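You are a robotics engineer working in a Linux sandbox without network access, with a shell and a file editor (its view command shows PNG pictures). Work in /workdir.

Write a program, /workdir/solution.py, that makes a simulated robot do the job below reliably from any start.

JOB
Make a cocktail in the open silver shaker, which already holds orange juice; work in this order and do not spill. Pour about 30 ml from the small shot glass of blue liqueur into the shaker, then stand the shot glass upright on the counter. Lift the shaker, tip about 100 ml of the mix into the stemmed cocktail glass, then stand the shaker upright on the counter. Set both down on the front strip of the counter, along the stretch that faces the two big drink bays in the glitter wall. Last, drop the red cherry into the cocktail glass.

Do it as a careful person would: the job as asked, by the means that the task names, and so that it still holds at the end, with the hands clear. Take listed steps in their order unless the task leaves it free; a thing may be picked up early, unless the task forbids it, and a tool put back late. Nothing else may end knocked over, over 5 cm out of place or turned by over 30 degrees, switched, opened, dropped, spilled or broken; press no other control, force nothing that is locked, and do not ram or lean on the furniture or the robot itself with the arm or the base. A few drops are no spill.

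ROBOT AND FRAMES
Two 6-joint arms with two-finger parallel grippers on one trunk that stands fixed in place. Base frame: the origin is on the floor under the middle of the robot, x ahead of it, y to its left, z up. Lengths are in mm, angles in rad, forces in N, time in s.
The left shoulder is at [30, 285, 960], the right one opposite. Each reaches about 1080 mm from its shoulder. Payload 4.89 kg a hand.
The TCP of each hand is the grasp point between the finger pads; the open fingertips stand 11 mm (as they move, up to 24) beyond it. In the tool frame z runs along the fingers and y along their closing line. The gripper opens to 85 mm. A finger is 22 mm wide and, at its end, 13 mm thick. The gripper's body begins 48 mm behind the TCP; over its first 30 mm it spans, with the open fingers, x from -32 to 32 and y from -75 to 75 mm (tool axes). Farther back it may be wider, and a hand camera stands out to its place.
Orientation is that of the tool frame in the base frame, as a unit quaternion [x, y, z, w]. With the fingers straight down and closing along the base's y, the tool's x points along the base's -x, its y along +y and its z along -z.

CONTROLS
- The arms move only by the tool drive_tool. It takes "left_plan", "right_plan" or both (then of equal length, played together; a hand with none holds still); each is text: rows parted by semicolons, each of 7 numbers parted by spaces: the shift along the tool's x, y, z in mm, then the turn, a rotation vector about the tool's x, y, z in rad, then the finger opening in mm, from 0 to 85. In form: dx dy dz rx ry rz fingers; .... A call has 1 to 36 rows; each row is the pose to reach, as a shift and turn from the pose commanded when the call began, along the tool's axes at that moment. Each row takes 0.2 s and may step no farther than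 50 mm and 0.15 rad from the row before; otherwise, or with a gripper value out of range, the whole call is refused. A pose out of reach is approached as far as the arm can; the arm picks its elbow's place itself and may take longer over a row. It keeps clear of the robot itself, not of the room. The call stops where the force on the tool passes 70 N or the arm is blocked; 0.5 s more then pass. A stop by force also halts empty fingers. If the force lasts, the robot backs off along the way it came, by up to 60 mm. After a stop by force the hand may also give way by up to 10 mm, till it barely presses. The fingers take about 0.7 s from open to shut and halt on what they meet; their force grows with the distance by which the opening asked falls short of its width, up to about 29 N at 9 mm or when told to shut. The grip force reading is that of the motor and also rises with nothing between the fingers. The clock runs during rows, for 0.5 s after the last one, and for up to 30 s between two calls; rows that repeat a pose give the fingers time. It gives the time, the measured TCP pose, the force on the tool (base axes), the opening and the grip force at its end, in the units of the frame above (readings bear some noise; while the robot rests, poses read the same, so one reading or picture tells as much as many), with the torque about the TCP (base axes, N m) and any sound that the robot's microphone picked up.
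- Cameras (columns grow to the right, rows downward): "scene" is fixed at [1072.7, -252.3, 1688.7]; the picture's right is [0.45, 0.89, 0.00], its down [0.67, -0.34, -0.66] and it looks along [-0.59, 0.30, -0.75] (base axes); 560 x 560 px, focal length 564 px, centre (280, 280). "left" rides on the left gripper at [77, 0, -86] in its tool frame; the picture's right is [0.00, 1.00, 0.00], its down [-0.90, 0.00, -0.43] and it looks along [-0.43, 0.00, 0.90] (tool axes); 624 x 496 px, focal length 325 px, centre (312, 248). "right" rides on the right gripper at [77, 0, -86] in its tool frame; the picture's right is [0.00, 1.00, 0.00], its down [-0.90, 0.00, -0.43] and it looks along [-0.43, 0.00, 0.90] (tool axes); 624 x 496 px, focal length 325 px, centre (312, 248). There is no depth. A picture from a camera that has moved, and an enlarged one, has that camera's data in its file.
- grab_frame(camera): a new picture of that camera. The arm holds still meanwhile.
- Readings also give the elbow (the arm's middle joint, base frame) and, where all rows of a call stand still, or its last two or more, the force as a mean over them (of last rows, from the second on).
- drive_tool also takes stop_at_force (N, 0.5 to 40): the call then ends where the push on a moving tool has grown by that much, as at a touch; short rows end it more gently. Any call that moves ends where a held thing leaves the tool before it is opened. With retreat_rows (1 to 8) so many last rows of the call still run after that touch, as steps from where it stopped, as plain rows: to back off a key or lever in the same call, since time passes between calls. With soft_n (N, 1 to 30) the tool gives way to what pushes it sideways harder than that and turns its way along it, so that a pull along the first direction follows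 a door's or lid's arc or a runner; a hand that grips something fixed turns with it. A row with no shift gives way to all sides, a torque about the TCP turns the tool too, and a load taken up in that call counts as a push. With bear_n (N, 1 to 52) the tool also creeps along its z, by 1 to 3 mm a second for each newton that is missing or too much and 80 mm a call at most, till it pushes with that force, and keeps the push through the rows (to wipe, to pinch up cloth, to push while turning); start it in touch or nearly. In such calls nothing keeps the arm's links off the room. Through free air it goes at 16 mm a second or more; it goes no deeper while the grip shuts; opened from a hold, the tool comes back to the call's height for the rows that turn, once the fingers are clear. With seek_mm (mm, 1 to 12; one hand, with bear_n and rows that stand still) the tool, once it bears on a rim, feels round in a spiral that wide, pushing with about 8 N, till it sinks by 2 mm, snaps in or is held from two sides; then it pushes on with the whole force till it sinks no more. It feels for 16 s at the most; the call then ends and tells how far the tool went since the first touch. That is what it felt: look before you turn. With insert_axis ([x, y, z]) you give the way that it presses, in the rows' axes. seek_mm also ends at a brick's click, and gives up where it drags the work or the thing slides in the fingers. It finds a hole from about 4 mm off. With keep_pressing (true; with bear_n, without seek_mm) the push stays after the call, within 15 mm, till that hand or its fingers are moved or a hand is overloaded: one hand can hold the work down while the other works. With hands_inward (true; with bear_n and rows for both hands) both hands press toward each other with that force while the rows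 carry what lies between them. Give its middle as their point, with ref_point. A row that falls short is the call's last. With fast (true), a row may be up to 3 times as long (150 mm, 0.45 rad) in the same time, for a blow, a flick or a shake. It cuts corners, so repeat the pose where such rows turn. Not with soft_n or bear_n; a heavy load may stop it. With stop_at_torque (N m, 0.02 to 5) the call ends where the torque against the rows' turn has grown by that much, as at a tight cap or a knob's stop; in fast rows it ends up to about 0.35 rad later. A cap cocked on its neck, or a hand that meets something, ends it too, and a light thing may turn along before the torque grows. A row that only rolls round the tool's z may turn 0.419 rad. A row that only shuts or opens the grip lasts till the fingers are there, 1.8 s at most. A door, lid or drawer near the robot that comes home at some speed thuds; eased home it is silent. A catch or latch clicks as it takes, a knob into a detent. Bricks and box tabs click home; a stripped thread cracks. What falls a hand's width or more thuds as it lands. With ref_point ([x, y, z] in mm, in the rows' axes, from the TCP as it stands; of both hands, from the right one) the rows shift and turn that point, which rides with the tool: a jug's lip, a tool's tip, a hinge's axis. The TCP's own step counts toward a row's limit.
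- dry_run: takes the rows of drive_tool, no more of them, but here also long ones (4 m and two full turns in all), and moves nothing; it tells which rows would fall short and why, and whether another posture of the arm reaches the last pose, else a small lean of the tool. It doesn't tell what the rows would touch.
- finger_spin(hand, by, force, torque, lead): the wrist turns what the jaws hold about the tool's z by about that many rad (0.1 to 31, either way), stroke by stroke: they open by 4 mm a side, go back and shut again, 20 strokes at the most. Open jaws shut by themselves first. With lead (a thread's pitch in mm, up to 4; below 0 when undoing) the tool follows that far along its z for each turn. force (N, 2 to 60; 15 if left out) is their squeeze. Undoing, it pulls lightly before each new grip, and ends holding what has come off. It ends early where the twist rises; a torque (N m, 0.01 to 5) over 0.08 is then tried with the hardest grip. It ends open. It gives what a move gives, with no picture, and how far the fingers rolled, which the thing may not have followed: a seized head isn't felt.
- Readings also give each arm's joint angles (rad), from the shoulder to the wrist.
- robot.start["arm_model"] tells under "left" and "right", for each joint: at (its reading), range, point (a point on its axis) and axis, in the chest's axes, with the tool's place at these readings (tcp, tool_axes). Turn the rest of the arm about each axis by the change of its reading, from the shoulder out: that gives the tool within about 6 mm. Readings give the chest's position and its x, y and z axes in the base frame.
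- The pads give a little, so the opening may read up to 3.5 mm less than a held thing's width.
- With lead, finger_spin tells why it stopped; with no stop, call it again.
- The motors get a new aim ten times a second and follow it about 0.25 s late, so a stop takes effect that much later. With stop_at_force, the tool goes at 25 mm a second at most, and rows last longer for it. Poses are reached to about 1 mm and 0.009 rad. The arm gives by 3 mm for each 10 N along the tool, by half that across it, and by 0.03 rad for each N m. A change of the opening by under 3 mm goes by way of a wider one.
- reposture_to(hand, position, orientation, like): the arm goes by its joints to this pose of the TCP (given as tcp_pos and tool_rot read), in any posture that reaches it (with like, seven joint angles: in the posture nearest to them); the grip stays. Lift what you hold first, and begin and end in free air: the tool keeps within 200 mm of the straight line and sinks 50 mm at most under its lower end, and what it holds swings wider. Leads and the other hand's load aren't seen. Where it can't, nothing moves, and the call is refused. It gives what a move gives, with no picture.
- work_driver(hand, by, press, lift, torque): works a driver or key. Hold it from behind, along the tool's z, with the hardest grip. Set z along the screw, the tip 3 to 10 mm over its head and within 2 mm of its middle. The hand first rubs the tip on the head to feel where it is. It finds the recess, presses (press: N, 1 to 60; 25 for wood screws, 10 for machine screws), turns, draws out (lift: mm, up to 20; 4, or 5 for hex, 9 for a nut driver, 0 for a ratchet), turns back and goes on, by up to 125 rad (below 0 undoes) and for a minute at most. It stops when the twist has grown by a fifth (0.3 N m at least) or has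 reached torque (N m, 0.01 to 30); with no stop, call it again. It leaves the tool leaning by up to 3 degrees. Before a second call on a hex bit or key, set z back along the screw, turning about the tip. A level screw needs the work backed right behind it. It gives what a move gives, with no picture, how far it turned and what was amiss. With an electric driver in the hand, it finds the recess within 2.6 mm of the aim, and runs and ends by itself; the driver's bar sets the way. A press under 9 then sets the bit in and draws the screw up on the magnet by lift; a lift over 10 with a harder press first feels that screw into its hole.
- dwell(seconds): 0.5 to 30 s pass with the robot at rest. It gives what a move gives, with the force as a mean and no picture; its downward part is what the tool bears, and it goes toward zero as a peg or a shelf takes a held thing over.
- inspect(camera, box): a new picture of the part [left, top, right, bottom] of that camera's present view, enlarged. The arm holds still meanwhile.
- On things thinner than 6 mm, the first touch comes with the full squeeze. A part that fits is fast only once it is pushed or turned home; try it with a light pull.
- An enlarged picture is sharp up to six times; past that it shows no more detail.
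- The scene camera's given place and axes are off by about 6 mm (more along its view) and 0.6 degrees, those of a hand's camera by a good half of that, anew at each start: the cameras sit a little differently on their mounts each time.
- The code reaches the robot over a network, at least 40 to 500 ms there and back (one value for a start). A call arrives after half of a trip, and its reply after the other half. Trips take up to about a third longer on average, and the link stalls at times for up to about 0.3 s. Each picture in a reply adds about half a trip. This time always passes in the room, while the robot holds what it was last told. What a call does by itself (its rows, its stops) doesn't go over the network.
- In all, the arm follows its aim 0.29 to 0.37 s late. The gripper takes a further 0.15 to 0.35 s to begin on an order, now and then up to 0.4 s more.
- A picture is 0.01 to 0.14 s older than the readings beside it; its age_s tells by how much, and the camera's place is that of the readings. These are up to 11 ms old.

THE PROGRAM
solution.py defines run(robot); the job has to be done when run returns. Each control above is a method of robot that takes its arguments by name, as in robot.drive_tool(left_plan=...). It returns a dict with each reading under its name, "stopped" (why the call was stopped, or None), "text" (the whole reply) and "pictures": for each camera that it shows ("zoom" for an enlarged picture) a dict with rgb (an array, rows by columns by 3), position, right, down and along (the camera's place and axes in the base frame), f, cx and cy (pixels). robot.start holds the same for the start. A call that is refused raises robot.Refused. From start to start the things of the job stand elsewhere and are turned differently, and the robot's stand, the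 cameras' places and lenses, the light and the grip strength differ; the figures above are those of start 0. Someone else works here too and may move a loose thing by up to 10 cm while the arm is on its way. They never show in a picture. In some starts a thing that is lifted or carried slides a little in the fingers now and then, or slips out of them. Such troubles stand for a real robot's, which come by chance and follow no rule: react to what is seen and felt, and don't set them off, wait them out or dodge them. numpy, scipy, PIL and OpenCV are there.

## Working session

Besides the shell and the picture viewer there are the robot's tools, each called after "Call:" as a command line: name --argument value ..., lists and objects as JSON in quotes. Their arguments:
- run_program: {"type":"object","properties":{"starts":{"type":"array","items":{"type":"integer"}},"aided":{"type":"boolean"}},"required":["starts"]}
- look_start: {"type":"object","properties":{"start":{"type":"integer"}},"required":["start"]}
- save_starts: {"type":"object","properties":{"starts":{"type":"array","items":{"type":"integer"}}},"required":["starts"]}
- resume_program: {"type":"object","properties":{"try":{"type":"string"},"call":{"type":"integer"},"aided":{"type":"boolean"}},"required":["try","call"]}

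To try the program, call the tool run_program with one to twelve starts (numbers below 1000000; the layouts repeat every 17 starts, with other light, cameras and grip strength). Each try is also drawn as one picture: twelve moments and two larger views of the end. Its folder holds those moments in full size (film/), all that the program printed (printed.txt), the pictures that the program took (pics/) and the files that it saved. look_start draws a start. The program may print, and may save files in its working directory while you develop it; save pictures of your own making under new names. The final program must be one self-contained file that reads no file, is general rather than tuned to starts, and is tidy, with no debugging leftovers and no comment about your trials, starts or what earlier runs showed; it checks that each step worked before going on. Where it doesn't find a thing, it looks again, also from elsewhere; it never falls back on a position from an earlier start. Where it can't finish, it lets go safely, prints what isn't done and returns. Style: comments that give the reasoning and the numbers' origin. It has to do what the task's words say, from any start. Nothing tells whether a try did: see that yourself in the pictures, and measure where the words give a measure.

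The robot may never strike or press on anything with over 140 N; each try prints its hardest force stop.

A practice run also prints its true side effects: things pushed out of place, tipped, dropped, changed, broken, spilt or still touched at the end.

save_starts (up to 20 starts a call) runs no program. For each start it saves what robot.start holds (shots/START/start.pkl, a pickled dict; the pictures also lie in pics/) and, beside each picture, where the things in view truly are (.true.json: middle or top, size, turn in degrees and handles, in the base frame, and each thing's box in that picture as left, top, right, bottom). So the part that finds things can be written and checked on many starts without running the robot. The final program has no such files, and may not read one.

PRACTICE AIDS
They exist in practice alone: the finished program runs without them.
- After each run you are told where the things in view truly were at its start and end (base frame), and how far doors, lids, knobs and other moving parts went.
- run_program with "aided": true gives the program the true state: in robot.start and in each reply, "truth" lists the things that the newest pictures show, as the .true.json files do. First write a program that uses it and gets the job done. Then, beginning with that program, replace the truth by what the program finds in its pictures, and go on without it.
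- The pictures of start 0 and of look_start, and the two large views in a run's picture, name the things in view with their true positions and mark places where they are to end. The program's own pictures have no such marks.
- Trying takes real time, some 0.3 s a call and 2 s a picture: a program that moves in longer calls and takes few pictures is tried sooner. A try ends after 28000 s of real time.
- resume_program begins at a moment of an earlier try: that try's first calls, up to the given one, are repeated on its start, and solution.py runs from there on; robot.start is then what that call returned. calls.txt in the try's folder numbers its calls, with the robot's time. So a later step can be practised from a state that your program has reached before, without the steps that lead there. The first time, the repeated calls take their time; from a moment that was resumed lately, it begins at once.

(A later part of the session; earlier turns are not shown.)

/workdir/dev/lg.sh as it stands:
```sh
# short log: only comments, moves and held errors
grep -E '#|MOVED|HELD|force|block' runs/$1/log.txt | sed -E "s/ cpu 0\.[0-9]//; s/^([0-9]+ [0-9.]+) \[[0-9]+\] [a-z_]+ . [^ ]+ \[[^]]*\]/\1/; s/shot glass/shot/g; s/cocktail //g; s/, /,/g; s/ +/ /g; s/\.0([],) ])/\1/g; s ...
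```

```bash
cd /workdir && cat dev/p4_job.py | tail -n +331; cat dev/tail.py
```

```text
        """Bring the open fingers round a thing, looking after each leg; back out if it has gone."""
        kind, way = grasp.load.kind, [shifted(pose, np.append(shift, 0)) for pose in self.bar.way_in(grasp)]
        for k in range(1, len(way)):
            arm.straight(way[k], step=22)
            view, was = arm.look(), self.bar.things[kind]
            xy, score = (self.sight(view, kind), 1.0) if kind == CHERRY else fit_standing(view, kind, was)
            if xy is None or score < 0.2 or np.linalg.norm(xy - was) > 10:
                arm.straight(*way[k - 1::-1], step=22)
                return False
        return True

    def take(self, kind):
        """Grasp a thing and lift it off the counter; returns the arm."""
        arm = self.holder(kind)
        if arm and not arm.loose:
            return arm
        if arm:
            self.stand(arm)
        for needed in (kind, SHAKER if kind == SHOT else GLASS):
            if needed not in self.bar.things:
                self.search(needed)
        for _ in range(5):
            grasp = self.bar.best_grasp(kind, self.rivals())
            if grasp is None:
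                raise GiveUp(f"no hand can get at the {kind}")
            arm = self.arms[grasp.setup.side]
            arm.other.park()
            arm.asked = grasp.setup.opening
            arm.posture(grasp.setup.flipped)
            arm.go(grasp.look)
            was = self.bar.things[kind]
            if self.spot(arm.look(), kind) and self.close_in(arm, grasp, self.bar.things[kind] - was):
                break
        else:
            raise Upset(f"the {kind} does not stay put")
        # 29 N for the vessels; for the cherry 6 mm short of its width, some 18 N.
        arm.fingers(14.0 if kind == CHERRY else 0.0)
        width = 2 * radius(kind, (arm.aim.p[2] - COUNTER) + (12 if kind == SHOT else 0))
        if not width - 4.5 < arm.read("gripper_width") < width + 3.5:
            arm.fingers(grasp.setup.opening)
            arm.straight(*self.bar.way_in(grasp)[-2::-1])
            raise Upset(f"the fingers did not shut on the {kind}")
        arm.load = arm.grasped = grasp.load
        del self.bar.things[kind]
        arm.straight(shifted(arm.aim, 40 * UP), step=14)
        arm.look()
        if arm.loose:
            self.lower(arm)
            raise Upset(f"the {kind} slid in the fingers")
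        return arm

    def stand(self, arm):
        """Stand the held vessel on the strip, let go and draw back."""
        kind = arm.load.kind
        pose = self.bar.best_stand(arm.setup, arm.aim.p[:2], arm.azimuth, self.rivals()[arm.side])
        if pose is None:
            raise GiveUp(f"there is no free spot for the {kind}")
        arm.go(shifted(pose, 45 * UP))
        arm.look()
        self.lower(arm)

    def lower(self, arm):
        """Put the held vessel straight down, upright, feeling for the counter; let go and draw back."""
        kind, foot = arm.load.kind, arm.aim.p + arm.aim.R @ arm.load.offset
        pose = holding_at(arm.load, at(foot, 0), turn(arm.azimuth * UP))
        over = max(foot[2] - COUNTER, 6)
        arm.straight(shifted(pose, over * UP), step=14)
        if not arm.follow([shifted(pose, z * UP) for z in np.arange(over - 3, -12, -3)], stop_at_force=2.5):
            raise Upset(f"the {kind} did not meet the counter")
        self.bar.things[kind] = (arm.aim.p + arm.aim.R @ arm.load.offset)[:2]
        arm.load = None
        arm.fingers(OPEN)
        back = shifted(arm.aim, -75 * arm.aim.R[:, 2])
        arm.straight(back, *([shifted(back, 105 * UP)] if kind == SHAKER else []), step=25)

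    def see_standing(self, kind, arm):
        """Whether a vessel stands upright on the strip: its rim is level and at its height."""
        if arm:
            self.spot(arm.look(), kind)
        else:
            self.search(kind)
        return self.bar.on_strip(self.bar.things[kind])

    def serve(self, kind, pour):
        """Pour from a vessel, unless that is done, and stand it on the strip."""
        if kind not in self.enough:
            pour(self.take(kind))
            self.enough.add(kind)
        arm = self.holder(kind)
        if arm:
            self.stand(arm)
        if not self.see_standing(kind, arm):
            self.take(kind)
            raise Upset(f"the {kind} is not on the strip")

    # ---- pouring

    def tip(self, arm, pour, start, end, rate, hold=0):
        """Tilt at rate rad a second, easing off at the end, then stay for hold rows."""
        count = max(2, math.ceil(1.25 * abs(end - start) / (0.2 * rate)))
        share = np.interp(np.arange(count + 1) / count, (0, 0.1, 0.75, 0.9, 1), (0, 0.06, 0.86, 0.975, 1))
        first, *poses = self.bar.pour_poses(arm.load, pour, list(start + share * (end - start)) + [end] * hold)
        _, length, angle = between(arm.aim, first)
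        if length > 3 or angle > 0.03:  # the vessel has slid, and is brought back over the mouth
            arm.straight(first, step=16)
        arm.follow(poses)

    def shot_ml(self, arm):
        """What the held shot glass holds; the level is read again from higher up if it is unclear."""
        for _ in range(3):
            view, (p, rot) = arm.look(), arm.measured
            level = arm.seen and shot_level(view, p + rot @ arm.seen.offset, rot @ arm.seen.rot)
            if level:
                return upright_ml(HOLLOW[SHOT], level)
            arm.straight(shifted(arm.aim, 25 * UP), step=16)
        raise Upset("no liqueur is to be seen in the shot glass")

    def over_shaker(self, arm):
        """Bring the shot glass over the shaker, by way of 60 mm higher, where the camera sees the whole rim."""
        for _ in range(5):
            merit, pour = self.bar.best_pour(arm.setup, self.rivals()[arm.side], arm.azimuth)
            if merit < -15:
                raise GiveUp("there is no room to pour from the shot glass")
            arm.other.park()
            arm.go(shifted(self.bar.pour_poses(arm.load, pour, [0.0])[0], 60 * UP))
            if self.spot(arm.look(), SHAKER):
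                arm.need_firm_hold()
                arm.straight(self.bar.pour_poses(arm.load, pour, [0.0])[0], step=16)
                arm.look()
                arm.need_firm_hold()
                return pour
        raise Upset("the shaker does not stay put")

    def pour_shot(self, arm):
        """Tilt until just the rest stays in the glass, and check by the level that is left."""
        has = self.shot_ml(arm)
        if self.shot_had is None and has < SHOT_ML + 5:
            raise Upset("the level in the shot glass is unclear")
        self.shot_had = self.shot_had or has
        rest = self.shot_had - SHOT_ML - 2  # the syrupy liqueur leaves its last 2 ml very slowly
        for _ in range(3):
            self.poured[SHOT] = self.shot_had - has
            if self.poured[SHOT] > SHOT_ML - 5:
                return
            pour, tilt = self.over_shaker(arm), min(tilt_keeping(SHOT, rest), SHOT_TILT_MOST)
            self.tip(arm, pour, 0.0, tilt, rad(14), hold=10)
            self.tip(arm, pour, tilt, 0.0, rad(25), hold=5)  # the last drops fall from its foot
            arm.straight(shifted(arm.aim, 40 * UP), step=16)
            has = self.shot_ml(arm)
            rest -= SHOT_ML - (self.shot_had - has)
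        self.poured[SHOT] = self.shot_had - has

    def plan_drink(self, arm):
        """The way to pour from the shaker, and the other hand's post for watching it."""
        plans = []
        for roll in (90, -90):
            merit, pour = self.bar.best_pour(arm.setup, self.rivals()[arm.side], arm.azimuth, [roll])
            if merit > -15:
                view, post = self.bar.best_watch(arm.other.setup, arm.setup, pour)
                plans += [(merit + view, pour, post)] if post else []
        if not plans:
            raise GiveUp("there is no room to pour from the shaker and watch it")
        return max(plans, key=lambda plan: plan[0])[1:]

    def view_glass(self, watcher):
        return watcher.look_closely(at(self.bar.things[GLASS], height(GLASS) - 10), 130)

    def read_glass(self, watcher):
        """The ml in the cocktail glass, 0 if none shows; None if the glass is not in its place."""
        view = self.view_glass(watcher)
        xy = self.sight(view, GLASS)
        if xy is None or np.linalg.norm(xy - self.bar.things[GLASS]) > 14:
            return None
        level = bowl_level(view, xy)
        return upright_ml(BOWL, level) if level else 0.0

    def over_glass(self, arm):
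        """Set the other hand to watch the cocktail glass, and bring the shaker, upright, beside it."""
        watcher = arm.other
        for _ in range(5):
            pour, post = self.plan_drink(arm)
            watcher.go(post)
            if self.spot(self.view_glass(watcher), GLASS):
                arm.go(self.bar.pour_poses(arm.load, pour, [0.0])[0])
                watcher.go(post)  # it may have had to make way
                arm.look()
                arm.need_firm_hold()
                return pour
        raise Upset("the cocktail glass does not stay put")

    def pour_drink(self, arm):
        """Tilt in steps, each worth less than what is still missing, reading the level after each."""
        pour, tilt, portion = self.over_glass(arm), TILT_CLEAR, 0.0
        self.tip(arm, pour, 0.0, tilt, rad(22))
        for _ in range(14):
            arm.look()
            ml = self.read_glass(arm.other)
            if ml is None or arm.loose:
                break
            # Once the drink has shown, it cannot vanish: an unclear level is reckoned instead.
            self.poured[SHAKER] = ml or (self.poured[SHAKER] and self.poured[SHAKER] + portion)
            missing = DRINK_ML - self.poured[SHAKER]
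            if missing < 7 or tilt >= SHAKER_TILT_MOST:  # some 4 ml follow while it tips back
                break
            # Until the drink shows, the lip may be dry or just wetted: go on by 70 ml. From then
            # on the shaker gives what its shape says, but the stream lags by up to 12 ml.
            portion = max(missing - 12, 2.5) if self.poured[SHAKER] else 70
            aim = tilt_keeping(SHAKER, kept_ml(SHAKER, max(tilt, self.wet_tilt)) - portion)
            aim, flows = min(aim, SHAKER_TILT_MOST), aim > rad(68)
            self.tip(arm, pour, tilt, aim, rad(3.5 if flows else 9), hold=8 if flows else 2)
            tilt, self.wet_tilt = aim, aim if self.poured[SHAKER] else 0.0
        self.tip(arm, pour, tilt, TILT_CLEAR, rad(18), hold=4)
        self.tip(arm, pour, TILT_CLEAR, 0.0, rad(22))
        self.poured[SHAKER] = self.read_glass(arm.other) or self.poured[SHAKER]
        if self.poured[SHAKER] < DRINK_ML - 10:
            raise Upset("the pour had to be broken off")

    # ---- the cherry

    def cherry_over_glass(self):
        things = self.bar.things
        return CHERRY in things and np.linalg.norm(things[CHERRY] - things[GLASS]) < 30

    def drop_cherry(self, arm):
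        for _ in range(5):
            merit, drop = self.bar.best_drop(arm.setup, self.rivals()[arm.side])
            if merit < -15:
                raise GiveUp("the cocktail glass is out of reach")
            was = self.bar.things[GLASS]
            arm.other.park()
            arm.go(shifted(drop, 70 * UP))  # from here the camera sees the rim beyond the tips
            if self.spot(arm.look(), GLASS):
                break
        else:
            raise Upset("the cocktail glass does not stay put")
        arm.straight(shifted(drop, np.append(self.bar.things[GLASS] - was, 0)), step=16)
        arm.load, self.bar.things[CHERRY] = None, self.bar.things[GLASS]
        arm.fingers(36.0)
        arm.straight(shifted(arm.aim, 90 * UP), step=25)

    def garnish(self):
        """Let the cherry go just over the drink. It sinks out of sight, so the check is
        that the glass is still under the hand and no cherry lies round it."""
        if not self.cherry_over_glass():
            self.drop_cherry(self.take(CHERRY))
        xy = self.bar.things[GLASS]
        arm = min(self.arms.values(), key=lambda arm: np.linalg.norm(arm.aim.p[:2] - xy))
        view = arm.look()
        stray = find([view], CHERRY, xy - 200, xy + 200)
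        if stray is not None and np.linalg.norm(stray - view.on_level(view.project(at(xy, 117)), 9.5)[:2]) > 70:
            self.bar.things[CHERRY] = stray
            raise Upset("the cherry fell beside the glass")
        self.spot(view, GLASS)

    # ---- the whole

    def attempt(self, step):
        """Do a step, taking it up again after a slip, a missed grasp or a stop."""
        for _ in range(5):
            try:
                return step()
            except (Upset, self.robot.Refused) as upset:
                print(f"Trying again: {upset}.")
        raise GiveUp("it went wrong five times")

    def wind_up(self):
        """Put down what is held, and take the hands away."""
        for arm in self.arms.values():
            try:
                if arm.load and arm.load.kind != CHERRY:
                    self.stand(arm)
                arm.park()
            except (GiveUp, Upset, self.robot.Refused) as trouble:
                print(f"The {arm.side} hand could not be cleared: {trouble}.")


def run(robot):
    job = Job(robot)
    steps = [("looking over the counter", job.survey),
             ("pouring the liqueur and standing the shot glass", lambda: job.serve(SHOT, job.pour_shot)),
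             ("pouring the drink and standing the shaker", lambda: job.serve(SHAKER, job.pour_drink)),
             ("dropping in the cherry", job.garnish)]
    for k, (_, step) in enumerate(steps):
        try:
            job.attempt(step)
        except GiveUp as reason:
            print(f"Not done, because {reason}: " + "; ".join(name for name, _ in steps[k:]) + ".")
            break
    if job.bar:
        job.wind_up()
    print(f"Poured {job.poured[SHOT]:.0f} ml of liqueur and {job.poured[SHAKER]:.0f} ml of the mix.")


# ---- development log (not part of the final program)
import pickle, time, sys
_LOG, _N = open("log.txt", "w"), [0]
def _log(*a): print(*a, file=_LOG, flush=True)
def _r(x, n=1): return np.round(np.asarray(x, float), n).tolist()
_call = Job.call
_NAMES = {SHOT: "shot glass", SHAKER: "cocktail shaker", GLASS: "cocktail glass", CHERRY: "cocktail cherry"}
_TRUTH = {}
def _logged(self, name, **kw):
    reply = _call(self, name, **kw); _N[0] += 1
    f, who = sys._getframe(1), []
    while f and f.f_code.co_name != "attempt": who.append(f.f_code.co_name); f = f.f_back
    who = [w for w in who if w[0] not in "<_"][::-1]
    side = kw.get("camera") or kw.get("hand") or ("left" if "left_plan" in kw else "right")
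    extra = ""
    if "pictures" in reply and reply["pictures"]:
        for t in reply.get("truth") or []:
            for k, n in _NAMES.items():
                if t["name"] == n:
                    if k in _TRUTH and not self.holder(k) and np.linalg.norm(np.subtract(t["centre"], _TRUTH[k]["centre"])) > 2.5 and not _TRUTH[k].get("held"):
                        extra += f" MOVED {k} {_TRUTH[k]['centre']}->{t['centre']}"
                    _TRUTH[k] = dict(t, held=bool(self.holder(k)))
                    a = self.holder(k)
                    if a:
                        p, R = a.measured
                        c = p + R @ (a.load.offset + a.load.rot[:, 2] * height(k) / 2)
                        ax = (R @ a.load.rot)
                        if np.linalg.norm(t['centre'] - c) > 4 or abs(t['tilt'] - math.degrees(math.acos(min(1, ax[2, 2])))) > 3 and k != CHERRY: extra += f" HELD {k} err {_r(ax.T @ (t['centre'] - c))} tilt {t['tilt']} vs {math.degrees(math.acos(min(1, ax[2, 2]))):.0f}"
        pic = list(reply["pictures"].values())[0]
        pickle.dump(dict(pic=pic, side=side, who=who, truth=reply.get("truth"), read={k: v for k, v in self.readings.items() if k not in ("pictures", "arm_model", "truth")},
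                         mounts={s: a.mount for s, a in self.arms.items()}, loads={s: a.load and tuple(a.load) for s, a in self.arms.items()},
                         things=dict(self.bar.things) if self.bar else None), open(f"v{_N[0]:03d}.pkl", "wb"))
    a = self.arms.get(side)
    _log(_N[0], self.readings["clock"], f"[{time.time() - _T0:.0f}]", name[:5], side[0], "/".join(who[1:] if who[:1] == ["serve"] else who), a and _r(a.measured.p, 0), a and a.read("gripper_width"), reply["stopped"] or "", reply.get("sound") or "", extra,
         *[l for l in reply["text"].split("\n") if "heard" in l or "sound" in l or "thud" in l])
    return reply
Job.call = _logged
def _trace(cls, name, show):
    old = getattr(cls, name)
    def new(self, *a, **k):
        t = time.process_time(); out = old(self, *a, **k); txt = show(self, out, *a)
        if not isinstance(txt, str): _log("   #", name, txt, f"cpu {time.process_time() - t:.1f}")
        return out
    setattr(cls, name, new)
_trace(Job, "spot", lambda s, o, v, k: (k, o, _r(s.bar.things[k] - _TRUTH[k]["centre"][:2]) if k in _TRUTH else _r(s.bar.things[k])))
_trace(Job, "shot_ml", lambda s, o, a: round(o, 1))
_trace(Job, "read_glass", lambda s, o, a: o and round(o, 1))
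_trace(Job, "plan_drink", lambda s, o, a: (_r(np.degrees(o[0][:2]), 0), o[0][2]))
_trace(Job, "search", lambda s, o, k: (k, _r(s.bar.things[k])))
_fs = fit_standing
def fit_standing(view, kind, xy):
    o = _fs(view, kind, xy)
    if sys._getframe(1).f_code.co_name == "close_in": _log("   # close", _r(o[0] - xy), round(o[1], 2))
    return o
CAL = True
def _weigh(job, arm):
    if CAL: _log("   # WEIGH", round(np.mean([job.call("dwell", seconds=30)[arm.side + "_mean force"][2] for _ in range(2)]), 3))
_tip = Job.tip
def _tipw(s, arm, pour, a, b, *r, **k):
    if a == 0: _weigh(s, arm)
    _tip(s, arm, pour, a, b, *r, **k)
    if b == 0: _weigh(s, arm)
Job.tip = _tipw
_trace(Job, "survey", lambda s, o: (s.bar.edge, _r(s.bar.bays), len(s.bar.others), [_r(v - _TRUTH[k]['centre'][:2], 0) if k in _TRUTH else _r(v, 0) for k, v in s.bar.things.items()]))
_trace(Job, "tip", lambda s, o, a, p, x, y, *r: _r(np.degrees(y)))
_trace(Bar, "best_grasp", lambda s, o, k, r: o and (k, o.setup.side, _r(o.pose.p, 0), _r(o.pose.R[:, 2], 2), round(s.grasp_merit(o, r[o.setup.side]), 1)))
_trace(Arm, "look", lambda s, o: (_r([f[0] for f in fit_held.last[2]], 2), _r(fit_held.last[1][:3]), _r(np.degrees(fit_held.last[1][3:]), 0), _r(drift(s.load, s.grasped))) if s.load and s.load.kind != CHERRY and (s.seen is None or s.seen is s.load) else "")
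_T0 = time.time()
```

```bash
cd /workdir && for s in 1 3 6 9; do echo "=== $s"; sh dev/lg.sh 012_start$s 110; done
```

```text
=== 1
survey (568,[-375,1035],4,[[-0,0],[-1,-0],[-0,2],[-2,0]]) cpu 3.7|best_grasp (shot,left,[663,138,853],[0.49,-0.12,-0.87],20)|search (shot,[663,137.9])|spot (shot,False,[-0,-0.1])|best_grasp (shot,left,[663,138,853],[0.49,-0.12,-0.87],20)|search (shot,[660.3,138.2])|spot (shot,False,[-2.7,0.2])|best_grasp (shot,left,[660,138,853],[0.49,-0.12,-0.87],20)|spot (shot,True,[-1.8,-0.2])|close [2,0] 0.72|shot_ml 48.6|spot (shaker,True,[-0.3,0.3])|WEIGH -1.16|tip 57.4|WEIGH -0.865|tip 0.0|shot_ml 19.7|50 213.6 47.8 touch row 17|spot (shot,True,[-0.4,0.5])|best_grasp (shaker,left,[748,130,912],[0.98,-0.22,0],20) cpu 2.7|spot (shaker,True,[-1.2,1.2])|close [1.5,-1.2] 0.4|close [0.5,-0.6] 0.4|plan_drink ([-40,-90],0)|spot (glass,True,[0.6,1.5])|WEIGH -3.475|tip 55.0|read_glass 0.0|tip 62.0|read_glass 0.0|tip 67.1|read_glass 0.0|tip 71.5|read_glass 0.0|tip 76.0|read_glass 13.4|tip 81.8|read_glass 88.3|tip 82.1|read_glass 94.3|tip 55.0|WEIGH -2.525|tip 0.0|97 416.5 85.3 err [0.7,-0.4,7] tilt 3 vs 0|read_glass 99.0|99 420.8 72.1 err [1,-1,6.9] tilt 3 vs 0|look ([0.21,0.39,0.43],[3.6,-1.6,5],[0,0],6.4)|101 427.5 72.1 touch row 19|spot (shaker,True,[-1.8,2.1])|best_grasp (cherry,right,[632,-125,846],[0,-0,-1],20)|spot (cherry,True,[0.1,0.1])|spot (glass,True,[-0.4,0.6])|spot (glass,True,[0.1,0.9])|
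=== 3
survey (570,[-385,1025],4,[[1,-1],[1,-0],[-1,-0],[3,-3]]) cpu 3.6|best_grasp (shot,left,[629,300,853],[0.5,0.01,-0.87],20) cpu 1.0|spot (shot,True,[2,-0.3])|close [-1.2,0.2] 0.77|shot_ml 49.7 cpu 1.0|spot (shaker,True,[1.7,0])|WEIGH -1.145|tip 56.2|WEIGH -0.915|tip 0.0|shot_ml 21.5|34 198.8 48 touch row 17|spot (shot,True,[1.2,0.2])|best_grasp (shaker,left,[904,147,912],[0.99,-0.16,0],20) cpu 1.4|spot (shaker,True,[0.7,1.1])|close [15.7,1.8] 0.5|best_grasp (shaker,left,[903,148,912],[0.99,-0.16,0],20) cpu 1.4|spot (shaker,True,[-0.2,1.3])|close [16,1.2] 0.5|best_grasp (shaker,left,[902,148,912],[0.99,-0.16,0],20) cpu 2.0|spot (shaker,True,[-0.8,1.4])|close [13.5,1] 0.51|best_grasp (shaker,left,[901,148,912],[0.99,-0.16,0],20) cpu 1.1|spot (shaker,True,[-1.2,1.6])|close [18.8,0.8] 0.5|best_grasp (shaker,left,[901,149,912],[0.99,-0.16,0],20) cpu 1.1|spot (shaker,True,[-1.5,1.6])|close [16.5,0.6] 0.51|best_grasp (shaker,left,[901,149,912],[0.99,-0.16,0],20) cpu 1.1|spot (shaker,True,[-1.7,1.5])|close [19,1.1] 0.52|best_grasp (shaker,left,[900,148,912],[0.99,-0.16,0],20) cpu 1.1|spot (shaker,True,[-1.9,1.4])|close [18.8,1.5] 0.52|best_grasp (shaker,left,[900,148,912],[0.99,-0.16,0],20) cpu 1.4|spot (shaker,True,[-2.1,1.3])|close [18,1.5] 0.54|best_grasp (shaker,left,[900,148,912],[0.99,-0.16,0],20) cpu 1.2|spot (shaker,True,[-2.2,1.5])|close [17.8,1.2] 0.54|best_grasp (shaker,left,[900,148,912],[0.99,-0.16,0],20) cpu 2.2|spot (shaker,True,[-2.3,1.4])|close [18.7,1.5] 0.52|best_grasp (shaker,left,[900,148,912],[0.99,-0.16,0],20) cpu 1.8|spot (shaker,True,[-2.4,1.4])|close [20.2,1.5] 0.51|best_grasp (shaker,left,[900,148,912],[0.99,-0.16,0],20) cpu 2.2|spot (shaker,True,[-2.4,1.3])|close [18.2,1.8] 0.51|best_grasp (shaker,left,[900,148,912],[0.99,-0.16,0],20) cpu 2.4|spot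 (shaker,True,[-2.4,1.4])|close [18.5,1.2] 0.54|best_grasp (shaker,left,[900,148,912],[0.99,-0.16,0],20) cpu 2.1|spot (shaker,True,[-2.3,1.5])|close [19.7,1.1] 0.54|best_grasp (shaker,left,[900,149,912],[0.99,-0.16,0],20) cpu 2.2|spot (shaker,True,[-2.2,1.7])|close [16.7,1.1] 0.53|best_grasp (shaker,left,[900,149,912],[0.99,-0.16,0],20) cpu 1.9|spot (shaker,True,[-2.3,1.4])|close [19,1.5] 0.54|best_grasp (shaker,left,[900,148,912],[0.99,-0.16,0],20) cpu 2.0|spot (shaker,True,[-2.4,1.5])|close [19,1.5] 0.52|best_grasp (shaker,left,[900,148,912],[0.99,-0.16,0],20) cpu 2.1|spot (shaker,True,[-2.3,1.6])|close [20.2,1.6] 0.52|best_grasp (shaker,left,[900,149,912],[0.99,-0.16,0],20) cpu 1.9|spot (shaker,True,[-2.2,1.6])|close [20.2,1.1] 0.52|best_grasp (shaker,left,[900,149,912],[0.99,-0.16,0],20) cpu 2.2|spot (shaker,True,[-2.3,1.7])|close [20.4,1] 0.54|best_grasp (shaker,left,[900,149,912],[0.99,-0.16,0],20) cpu 2.2|spot (shaker,True,[-2.3,1.8])|close [19,0.4] 0.54|best_grasp (shaker,left,[900,149,912],[0.99,-0.16,0],20) cpu 2.5|spot (shaker,True,[-2.4,1.7])|close [19.1,1.2] 0.53|best_grasp (shaker,left,[900,149,912],[0.99,-0.16,0],20) cpu 1.8|spot (shaker,True,[-2.4,1.6])|close [19.2,0.6] 0.5|best_grasp (shaker,left,[900,149,912],[0.99,-0.16,0],20) cpu 1.8|spot (shaker,True,[-2.4,1.8])|close [20.1,1.1] 0.54|best_grasp (shaker,left,[900,149,912],[0.99,-0.16,0],20) cpu 2.0|spot (shaker,True,[-2.5,1.4])|close [20.4,1.5] 0.51|
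=== 6
survey (576,[-385,1025],4,[[3,3],[0,2],[-1,1],[1,-1]]) cpu 4.3|best_grasp (shot,left,[751,272,853],[0.5,-0.01,-0.87],20)|spot (shot,True,[2.4,0.7])|close [-1.7,-0.8] 0.8|shot_ml 48.6 cpu 1.1|spot (shaker,True,[0.3,0.6])|WEIGH -1.135|tip 57.4|WEIGH -0.915|tip 0.0|shot_ml 20.6 cpu 1.3|34 197.4 48.4 touch row 17|spot (shot,True,[1,0.5])|best_grasp (shaker,right,[632,92,912],[0.85,0.53,0],20) cpu 3.5|spot (shaker,True,[-1,2.6])|close [17.3,8.5] 0.56|best_grasp (shaker,right,[631,94,912],[0.85,0.53,0],20) cpu 2.5|spot (shaker,True,[-1.1,2.7])|close [9.7,3.8] 0.55|best_grasp (shaker,right,[631,94,912],[0.85,0.53,0],20) cpu 2.8|spot (shaker,True,[-1.1,2.5])|close [16.3,7.8] 0.59|best_grasp (shaker,right,[631,93,912],[0.85,0.53,0],20) cpu 2.2|spot (shaker,True,[-1.1,2.3])|close [16.2,8.5] 0.55|best_grasp (shaker,right,[631,93,912],[0.85,0.53,0],20) cpu 2.2|spot (shaker,True,[-1.1,2.4])|close [16,8] 0.57|best_grasp (shaker,right,[631,93,912],[0.85,0.53,0],20) cpu 2.2|spot (shaker,True,[-1,2.4])|close [10.8,4.2] 0.55|best_grasp (shaker,right,[631,93,912],[0.85,0.53,0],20) cpu 2.2|spot (shaker,True,[-1,2.4])|close [15.7,7.7] 0.57|best_grasp (shaker,right,[631,93,912],[0.85,0.53,0],20) cpu 2.8|spot (shaker,True,[-1,2.4])|close [12.8,4.2] 0.57|best_grasp (shaker,right,[631,93,912],[0.85,0.53,0],20) cpu 4.8|spot (shaker,True,[-1.1,2.5])|close [9.5,3.8] 0.52|best_grasp (shaker,right,[631,93,912],[0.85,0.53,0],20) cpu 4.3|spot (shaker,True,[-1.2,2.5])|close [18,8.8] 0.55|best_grasp (shaker,right,[631,93,912],[0.85,0.53,0],20) cpu 4.9|spot (shaker,True,[-1.1,2.2])|close [10.7,4.2] 0.57|best_grasp (shaker,right,[631,93,912],[0.85,0.53,0],20) cpu 4.3|spot (shaker,True,[-1.2,2.5])|close [12.2,4] 0.54|best_grasp (shaker,right,[631,93,912],[0.85,0.53,0],20) cpu 3.6|spot (shaker,True,[-1.2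,2.6])|close [9,3.2] 0.54|close [3,1] 0.43|104 348.2 77.1 err [0.3,0.1,-35.6] tilt 1 vs 0|look ([0.4,0.56,0.67],[6,-0.1,-33.4],[-2,-4],35.5)|106 352.3 77.1 touch row 4|best_grasp (shaker,right,[642,98,912],[0.85,0.53,0],20) cpu 4.2|spot (shaker,False,[-0.9,1.9])|best_grasp (shaker,right,[617,93,912],[0.84,0.54,0],20) cpu 3.5|spot (shaker,True,[-1,2.2])|close [17.2,9.2] 0.59|best_grasp (shaker,right,[617,93,912],[0.84,0.54,0],20) cpu 3.8|spot (shaker,True,[-0.9,2.1])|close [11.3,4.2] 0.61|best_grasp (shaker,right,[617,93,912],[0.84,0.54,0],20) cpu 3.9|spot (shaker,True,[-0.8,2.2])|close [10.7,4] 0.62|best_grasp (shaker,right,[617,93,912],[0.84,0.54,0],20) cpu 3.5|spot (shaker,True,[-0.8,2.1])|close [10,4] 0.55|best_grasp (shaker,right,[617,93,912],[0.84,0.54,0],20) cpu 3.2|spot (shaker,True,[-0.8,2.1])|close [11.7,4.5] 0.6|best_grasp (shaker,right,[617,93,912],[0.84,0.54,0],20) cpu 3.9|spot (shaker,True,[-0.8,2])|close [11,4.5] 0.6|best_grasp (shaker,right,[617,93,912],[0.84,0.54,0],20) cpu 2.2|spot (shaker,True,[-0.7,2.2])|close [12,4.5] 0.62|best_grasp (shaker,right,[617,93,912],[0.84,0.54,0],20) cpu 2.6|spot (shaker,True,[-0.7,2.2])|close [11.2,4.5] 0.59|best_grasp (shaker,right,[617,93,912],[0.84,0.54,0],20) cpu 2.4|spot (shaker,True,[-0.9,2.1])|close [11.7,4.2] 0.6|
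=== 9
survey (572,[-425,985],4,[[1,-2],[-1,-1],[-1,2],[-0,-1]]) cpu 4.0|best_grasp (shot,left,[619,218,853],[0.5,-0.06,-0.87],20)|spot (shot,True,[1.3,-0.4])|close [-0.5,0] 0.73|shot_ml 49.3 cpu 1.0|spot (shaker,True,[0.4,-1.4])|WEIGH -1.115|tip 56.6|WEIGH -0.875|tip 0.0|shot_ml 18.9 cpu 1.1|34 186.3 48.4 touch row 17|spot (shot,True,[2.3,0.9])|best_grasp (shaker,right,[716,9,912],[0.92,0.4,0],20) cpu 1.7|spot (shaker,True,[2,-1.6])|close [19.9,7.8] 0.5|best_grasp (shaker,right,[718,8,912],[0.92,0.39,0],20) cpu 1.7|spot (shaker,True,[3,-1.3])|close [20.9,7] 0.5|best_grasp (shaker,right,[719,9,912],[0.92,0.39,0],20) cpu 1.6|spot (shaker,True,[3.7,-1.1])|close [19.9,7] 0.51|best_grasp (shaker,right,[720,9,912],[0.92,0.39,0],20) cpu 1.9|spot (shaker,True,[3.9,-0.8])|close [20.9,6.5] 0.52|best_grasp (shaker,right,[720,9,912],[0.92,0.39,0],20) cpu 1.6|spot (shaker,True,[4.2,-0.6])|close [19.4,6.7] 0.47|best_grasp (shaker,right,[720,9,912],[0.92,0.39,0],20) cpu 1.5|spot (shaker,True,[4.6,-0.7])|close [19.4,5.2] 0.5|best_grasp (shaker,right,[721,9,912],[0.92,0.39,0],20) cpu 1.4|spot (shaker,True,[4.7,-0.5])|close [19.9,5.8] 0.51|best_grasp (shaker,right,[721,9,912],[0.92,0.39,0],20) cpu 1.4|spot (shaker,True,[4.7,-0.5])|close [18.7,5.8] 0.49|best_grasp (shaker,right,[721,10,912],[0.92,0.39,0],20) cpu 1.4|spot (shaker,True,[4.8,-0.5])|close [20.4,5.8] 0.51|best_grasp (shaker,right,[721,10,912],[0.92,0.39,0],20) cpu 1.5|spot (shaker,True,[4.9,-0.5])|close [17.8,6.2] 0.5|best_grasp (shaker,right,[721,10,912],[0.92,0.39,0],20) cpu 1.4|spot (shaker,True,[4.7,-0.1])|close [19,5.7] 0.49|best_grasp (shaker,right,[721,10,912],[0.92,0.39,0],20) cpu 1.4|spot (shaker,True,[4.9,-0.5])|close [19.4,5.4] 0.51|best_grasp (shaker,right,[721,10,912],[0.92,0.39,0],20) cpu 3.2|spot (shaker,True,[5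,-0.4])|close [18.5,6.5] 0.52|best_grasp (shaker,right,[721,10,912],[0.92,0.39,0],20) cpu 2.6|spot (shaker,True,[5,-0.7])|close [19.9,6.2] 0.53|best_grasp (shaker,right,[721,9,912],[0.92,0.39,0],20) cpu 2.7|spot (shaker,True,[5,-0.4])|close [19.4,5.6] 0.51|best_grasp (shaker,right,[721,10,912],[0.92,0.39,0],20) cpu 2.8|spot (shaker,True,[4.8,-0.4])|close [18.5,5.7] 0.49|best_grasp (shaker,right,[721,10,912],[0.92,0.39,0],20) cpu 2.8|spot (shaker,True,[4.9,-0.5])|close [20.4,6.4] 0.5|best_grasp (shaker,right,[721,10,912],[0.92,0.39,0],20) cpu 2.2|spot (shaker,True,[4.8,-0.4])|close [19.1,6] 0.53|best_grasp (shaker,right,[721,10,912],[0.92,0.39,0],20) cpu 2.7|spot (shaker,True,[4.8,-0.4])|close [18.7,6.2] 0.5|best_grasp (shaker,right,[721,10,912],[0.92,0.39,0],20) cpu 2.8|spot (shaker,True,[4.9,-0.4])|close [20.9,5.3] 0.5|best_grasp (shaker,right,[721,10,912],[0.92,0.39,0],20) cpu 2.6|spot (shaker,True,[5,-0.6])|close [20.9,5.8] 0.51|best_grasp (shaker,right,[721,9,912],[0.92,0.39,0],20) cpu 2.8|spot (shaker,True,[5,-0.5])|close [17.8,5.8] 0.51|best_grasp (shaker,right,[721,10,912],[0.92,0.39,0],20) cpu 2.3|spot (shaker,True,[5,-0.3])|close [18,5.5] 0.49|best_grasp (shaker,right,[721,10,912],[0.92,0.39,0],20) cpu 2.6|spot (shaker,True,[5,-0.5])|close [20.1,6.2] 0.51|best_grasp (shaker,right,[721,10,912],[0.92,0.39,0],20) cpu 2.7|spot (shaker,True,[4.9,-0.3])|close [20.6,6] 0.51|
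```

```bash
cd /workdir && cat dev/lib.py dev/t_held.py; grep -n "close_in" runs/012_start3/log.txt | head -5; grep -n "close_in\|take" runs/012_start6/log.txt | sed -n '1,4p' ; grep -n "^9[0-9] \|^10[0-9] " runs/012_start6/log.txt | cut -c1-200
```

```text
import sys,glob,pickle,time,json,os
exec(open('/workdir/dev/p1_head.py').read()+open('/workdir/dev/p2_see.py').read()+open('/workdir/dev/p3_plan.py').read()+open('/workdir/dev/p4_job.py').read())
np.set_printoptions(precision=1,suppress=True,linewidth=170)
L=lambda f:pickle.load(open(f,'rb'))
NAMES = {SHOT: "shot glass", SHAKER: "cocktail shaker", GLASS: "cocktail glass", CHERRY: "cocktail cherry"}
def armof(d,side=None):
    side=side or d['side']
    j=type('J',(),{})(); j.readings=d['read']; a=Arm(j,side); a.mount=d['mounts'][side]; a.load=d['loads'][side] and Load(*d['loads'][side]); return a
def tru(d,k): return next((t for t in d['truth'] or [] if t['name']==NAMES[k]),None)
def draw(view,pts,col=(0,255,0),img=None):
    img=view.rgb.astype(np.uint8).copy() if img is None else img
    for u in view.project(pts): cv2.circle(img,(int(u[0]),int(u[1])),1,col,-1)
    return img
def sheet(imgs,cols,sc=1,out='/workdir/pics/m.png'):
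    imgs=[cv2.resize(i,None,fx=sc,fy=sc,interpolation=cv2.INTER_AREA if sc<1 else cv2.INTER_CUBIC) for i in imgs]
    h=max(i.shape[0] for i in imgs); w=max(i.shape[1] for i in imgs); M=np.zeros((h*((len(imgs)+cols-1)//cols),w*cols,3),np.uint8)
    for k,i in enumerate(imgs): M[k//cols*h:k//cols*h+i.shape[0],k%cols*w:k%cols*w+i.shape[1]]=i
    cv2.imwrite(out,M[...,::-1])
exec(open('/workdir/dev/lib.py').read())
out=[];G={}
for f in sys.argv[1:]:
    d=L(f); a=armof(d)
    if not a.load or a.load.kind==CHERRY: continue
    if os.environ.get('G'): a.load=G.setdefault(os.path.dirname(f),a.load)
    v=a.view_of(d['pic']); p,R=a.measured; k=a.load.kind; t=time.time()
    r=fit_held(v,k,p+R@a.load.offset,R@a.load.rot,p); T=tru(d,k); b,m,fo=fit_held.last
    s=f'{f[5:-4]} {[round(x[0],2) for x in fo]} {m[:3]} {np.degrees(m[3:])} {time.time()-t:.1f}s'
    if r:
        foot,ax=r
        if T: s+=f" err {ax.T@(T['centre']-(foot+ax[:,2]*height(k)/2))} tilt {T['tilt']} vs {math.degrees(math.acos(ax[2,2])):.1f}"
        out.append(draw(v,foot+outline(k,ax.T@(v.position-foot))[0]@ax.T))
        if k==SHOT: s+=f' level {shot_level(v,foot,ax)}'
    else: out.append(v.rgb.astype(np.uint8))
    print(s)
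sheet(out[:12],3,.7)
16:13 26.7 [45] drive l take/close_in/straight/travel/follow [630.0, 301.0, 853.0] 85.1   
17:14 26.7 [48] grab_ l take/close_in/new/look [630.0, 301.0, 853.0] 85.1   
56:42 221.8 [558] drive l take/close_in/straight/travel/follow [834.0, 160.0, 911.0] 85.1   
57:43 221.8 [560] grab_ l take/close_in/new/look [834.0, 160.0, 911.0] 85.1   
59:44 224.9 [564] drive l take/close_in/straight/travel/follow [834.0, 160.0, 1005.0] 85.1   
13:11 22.9 [40] drive l take/go/travel/follow [709.0, 272.0, 925.0] 85.1   
14:12 22.9 [42] grab_ l take/new/look [709.0, 272.0, 925.0] 85.1   
16:13 25.9 [45] drive l take/close_in/straight/travel/follow [751.0, 271.0, 853.0] 85.1   
17:14 25.9 [48] grab_ l take/close_in/new/look [751.0, 271.0, 853.0] 85.1   
134:90 319.1 [781] grab_ r take/close_in/new/look [572.0, 56.0, 911.0] 85.6   
136:91 322.0 [784] drive r take/close_in/straight/travel/follow [571.0, 56.0, 1006.0] 85.6   
138:92 327.6 [797] drive r take/go/travel/follow [572.0, 56.0, 1005.0] 85.6   
139:93 327.6 [799] grab_ r take/new/look [572.0, 56.0, 1005.0] 85.6   
141:94 330.5 [803] drive r take/close_in/straight/travel/follow [572.0, 58.0, 912.0] 85.6   
142:95 330.5 [805] grab_ r take/close_in/new/look [572.0, 58.0, 912.0] 85.6   
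144:96 333.4 [808] drive r take/close_in/straight/travel/follow [571.0, 57.0, 1005.0] 85.6   
146:97 333.4 [819] grab_ r take/new/look [571.0, 57.0, 1005.0] 85.6   
148:98 340.0 [823] drive r take/close_in/straight/travel/follow [571.0, 56.0, 911.0] 85.6   
149:99 340.0 [824] grab_ r take/close_in/new/look [571.0, 56.0, 911.0] 85.6   
151:100 342.6 [828] drive r take/close_in/straight/travel/follow [630.0, 95.0, 912.0] 85.6   
152:101 342.6 [830] grab_ r take/close_in/new/look [630.0, 95.0, 912.0] 85.6   
154:102 345.7 [835] drive r take/fingers/follow [631.0, 95.0, 912.0] 74.3   
155:103 348.2 [846] drive r take/straight/travel/follow [630.0, 94.0, 952.0] 77.1   
156:104 348.2 [848] grab_ r take/new/look [630.0, 94.0, 952.0] 77.1    HELD shaker err [0.3, 0.1, -35.6] tilt 1 vs 0
158:105 350.7 [853] drive r take/lower/straight/travel/follow [640.0, 95.0, 953.0] 77.1   
159:106 352.3 [857] drive r take/lower/follow [640.0, 96.0, 949.0] 77.1 stopped in row 4 (right hand): the force on the tool changed by as much as was asked; the commanded pose now lies on the row's l
160:107 354.4 [862] drive r take/lower/fingers/follow [640.0, 95.0, 949.0] 85.1   
161:108 357.7 [867] drive r take/lower/straight/travel/follow [577.0, 56.0, 1061.0] 85.1   
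163:109 363.3 [880] drive r take/go/travel/follow [582.0, 61.0, 1005.0] 85.1   
```

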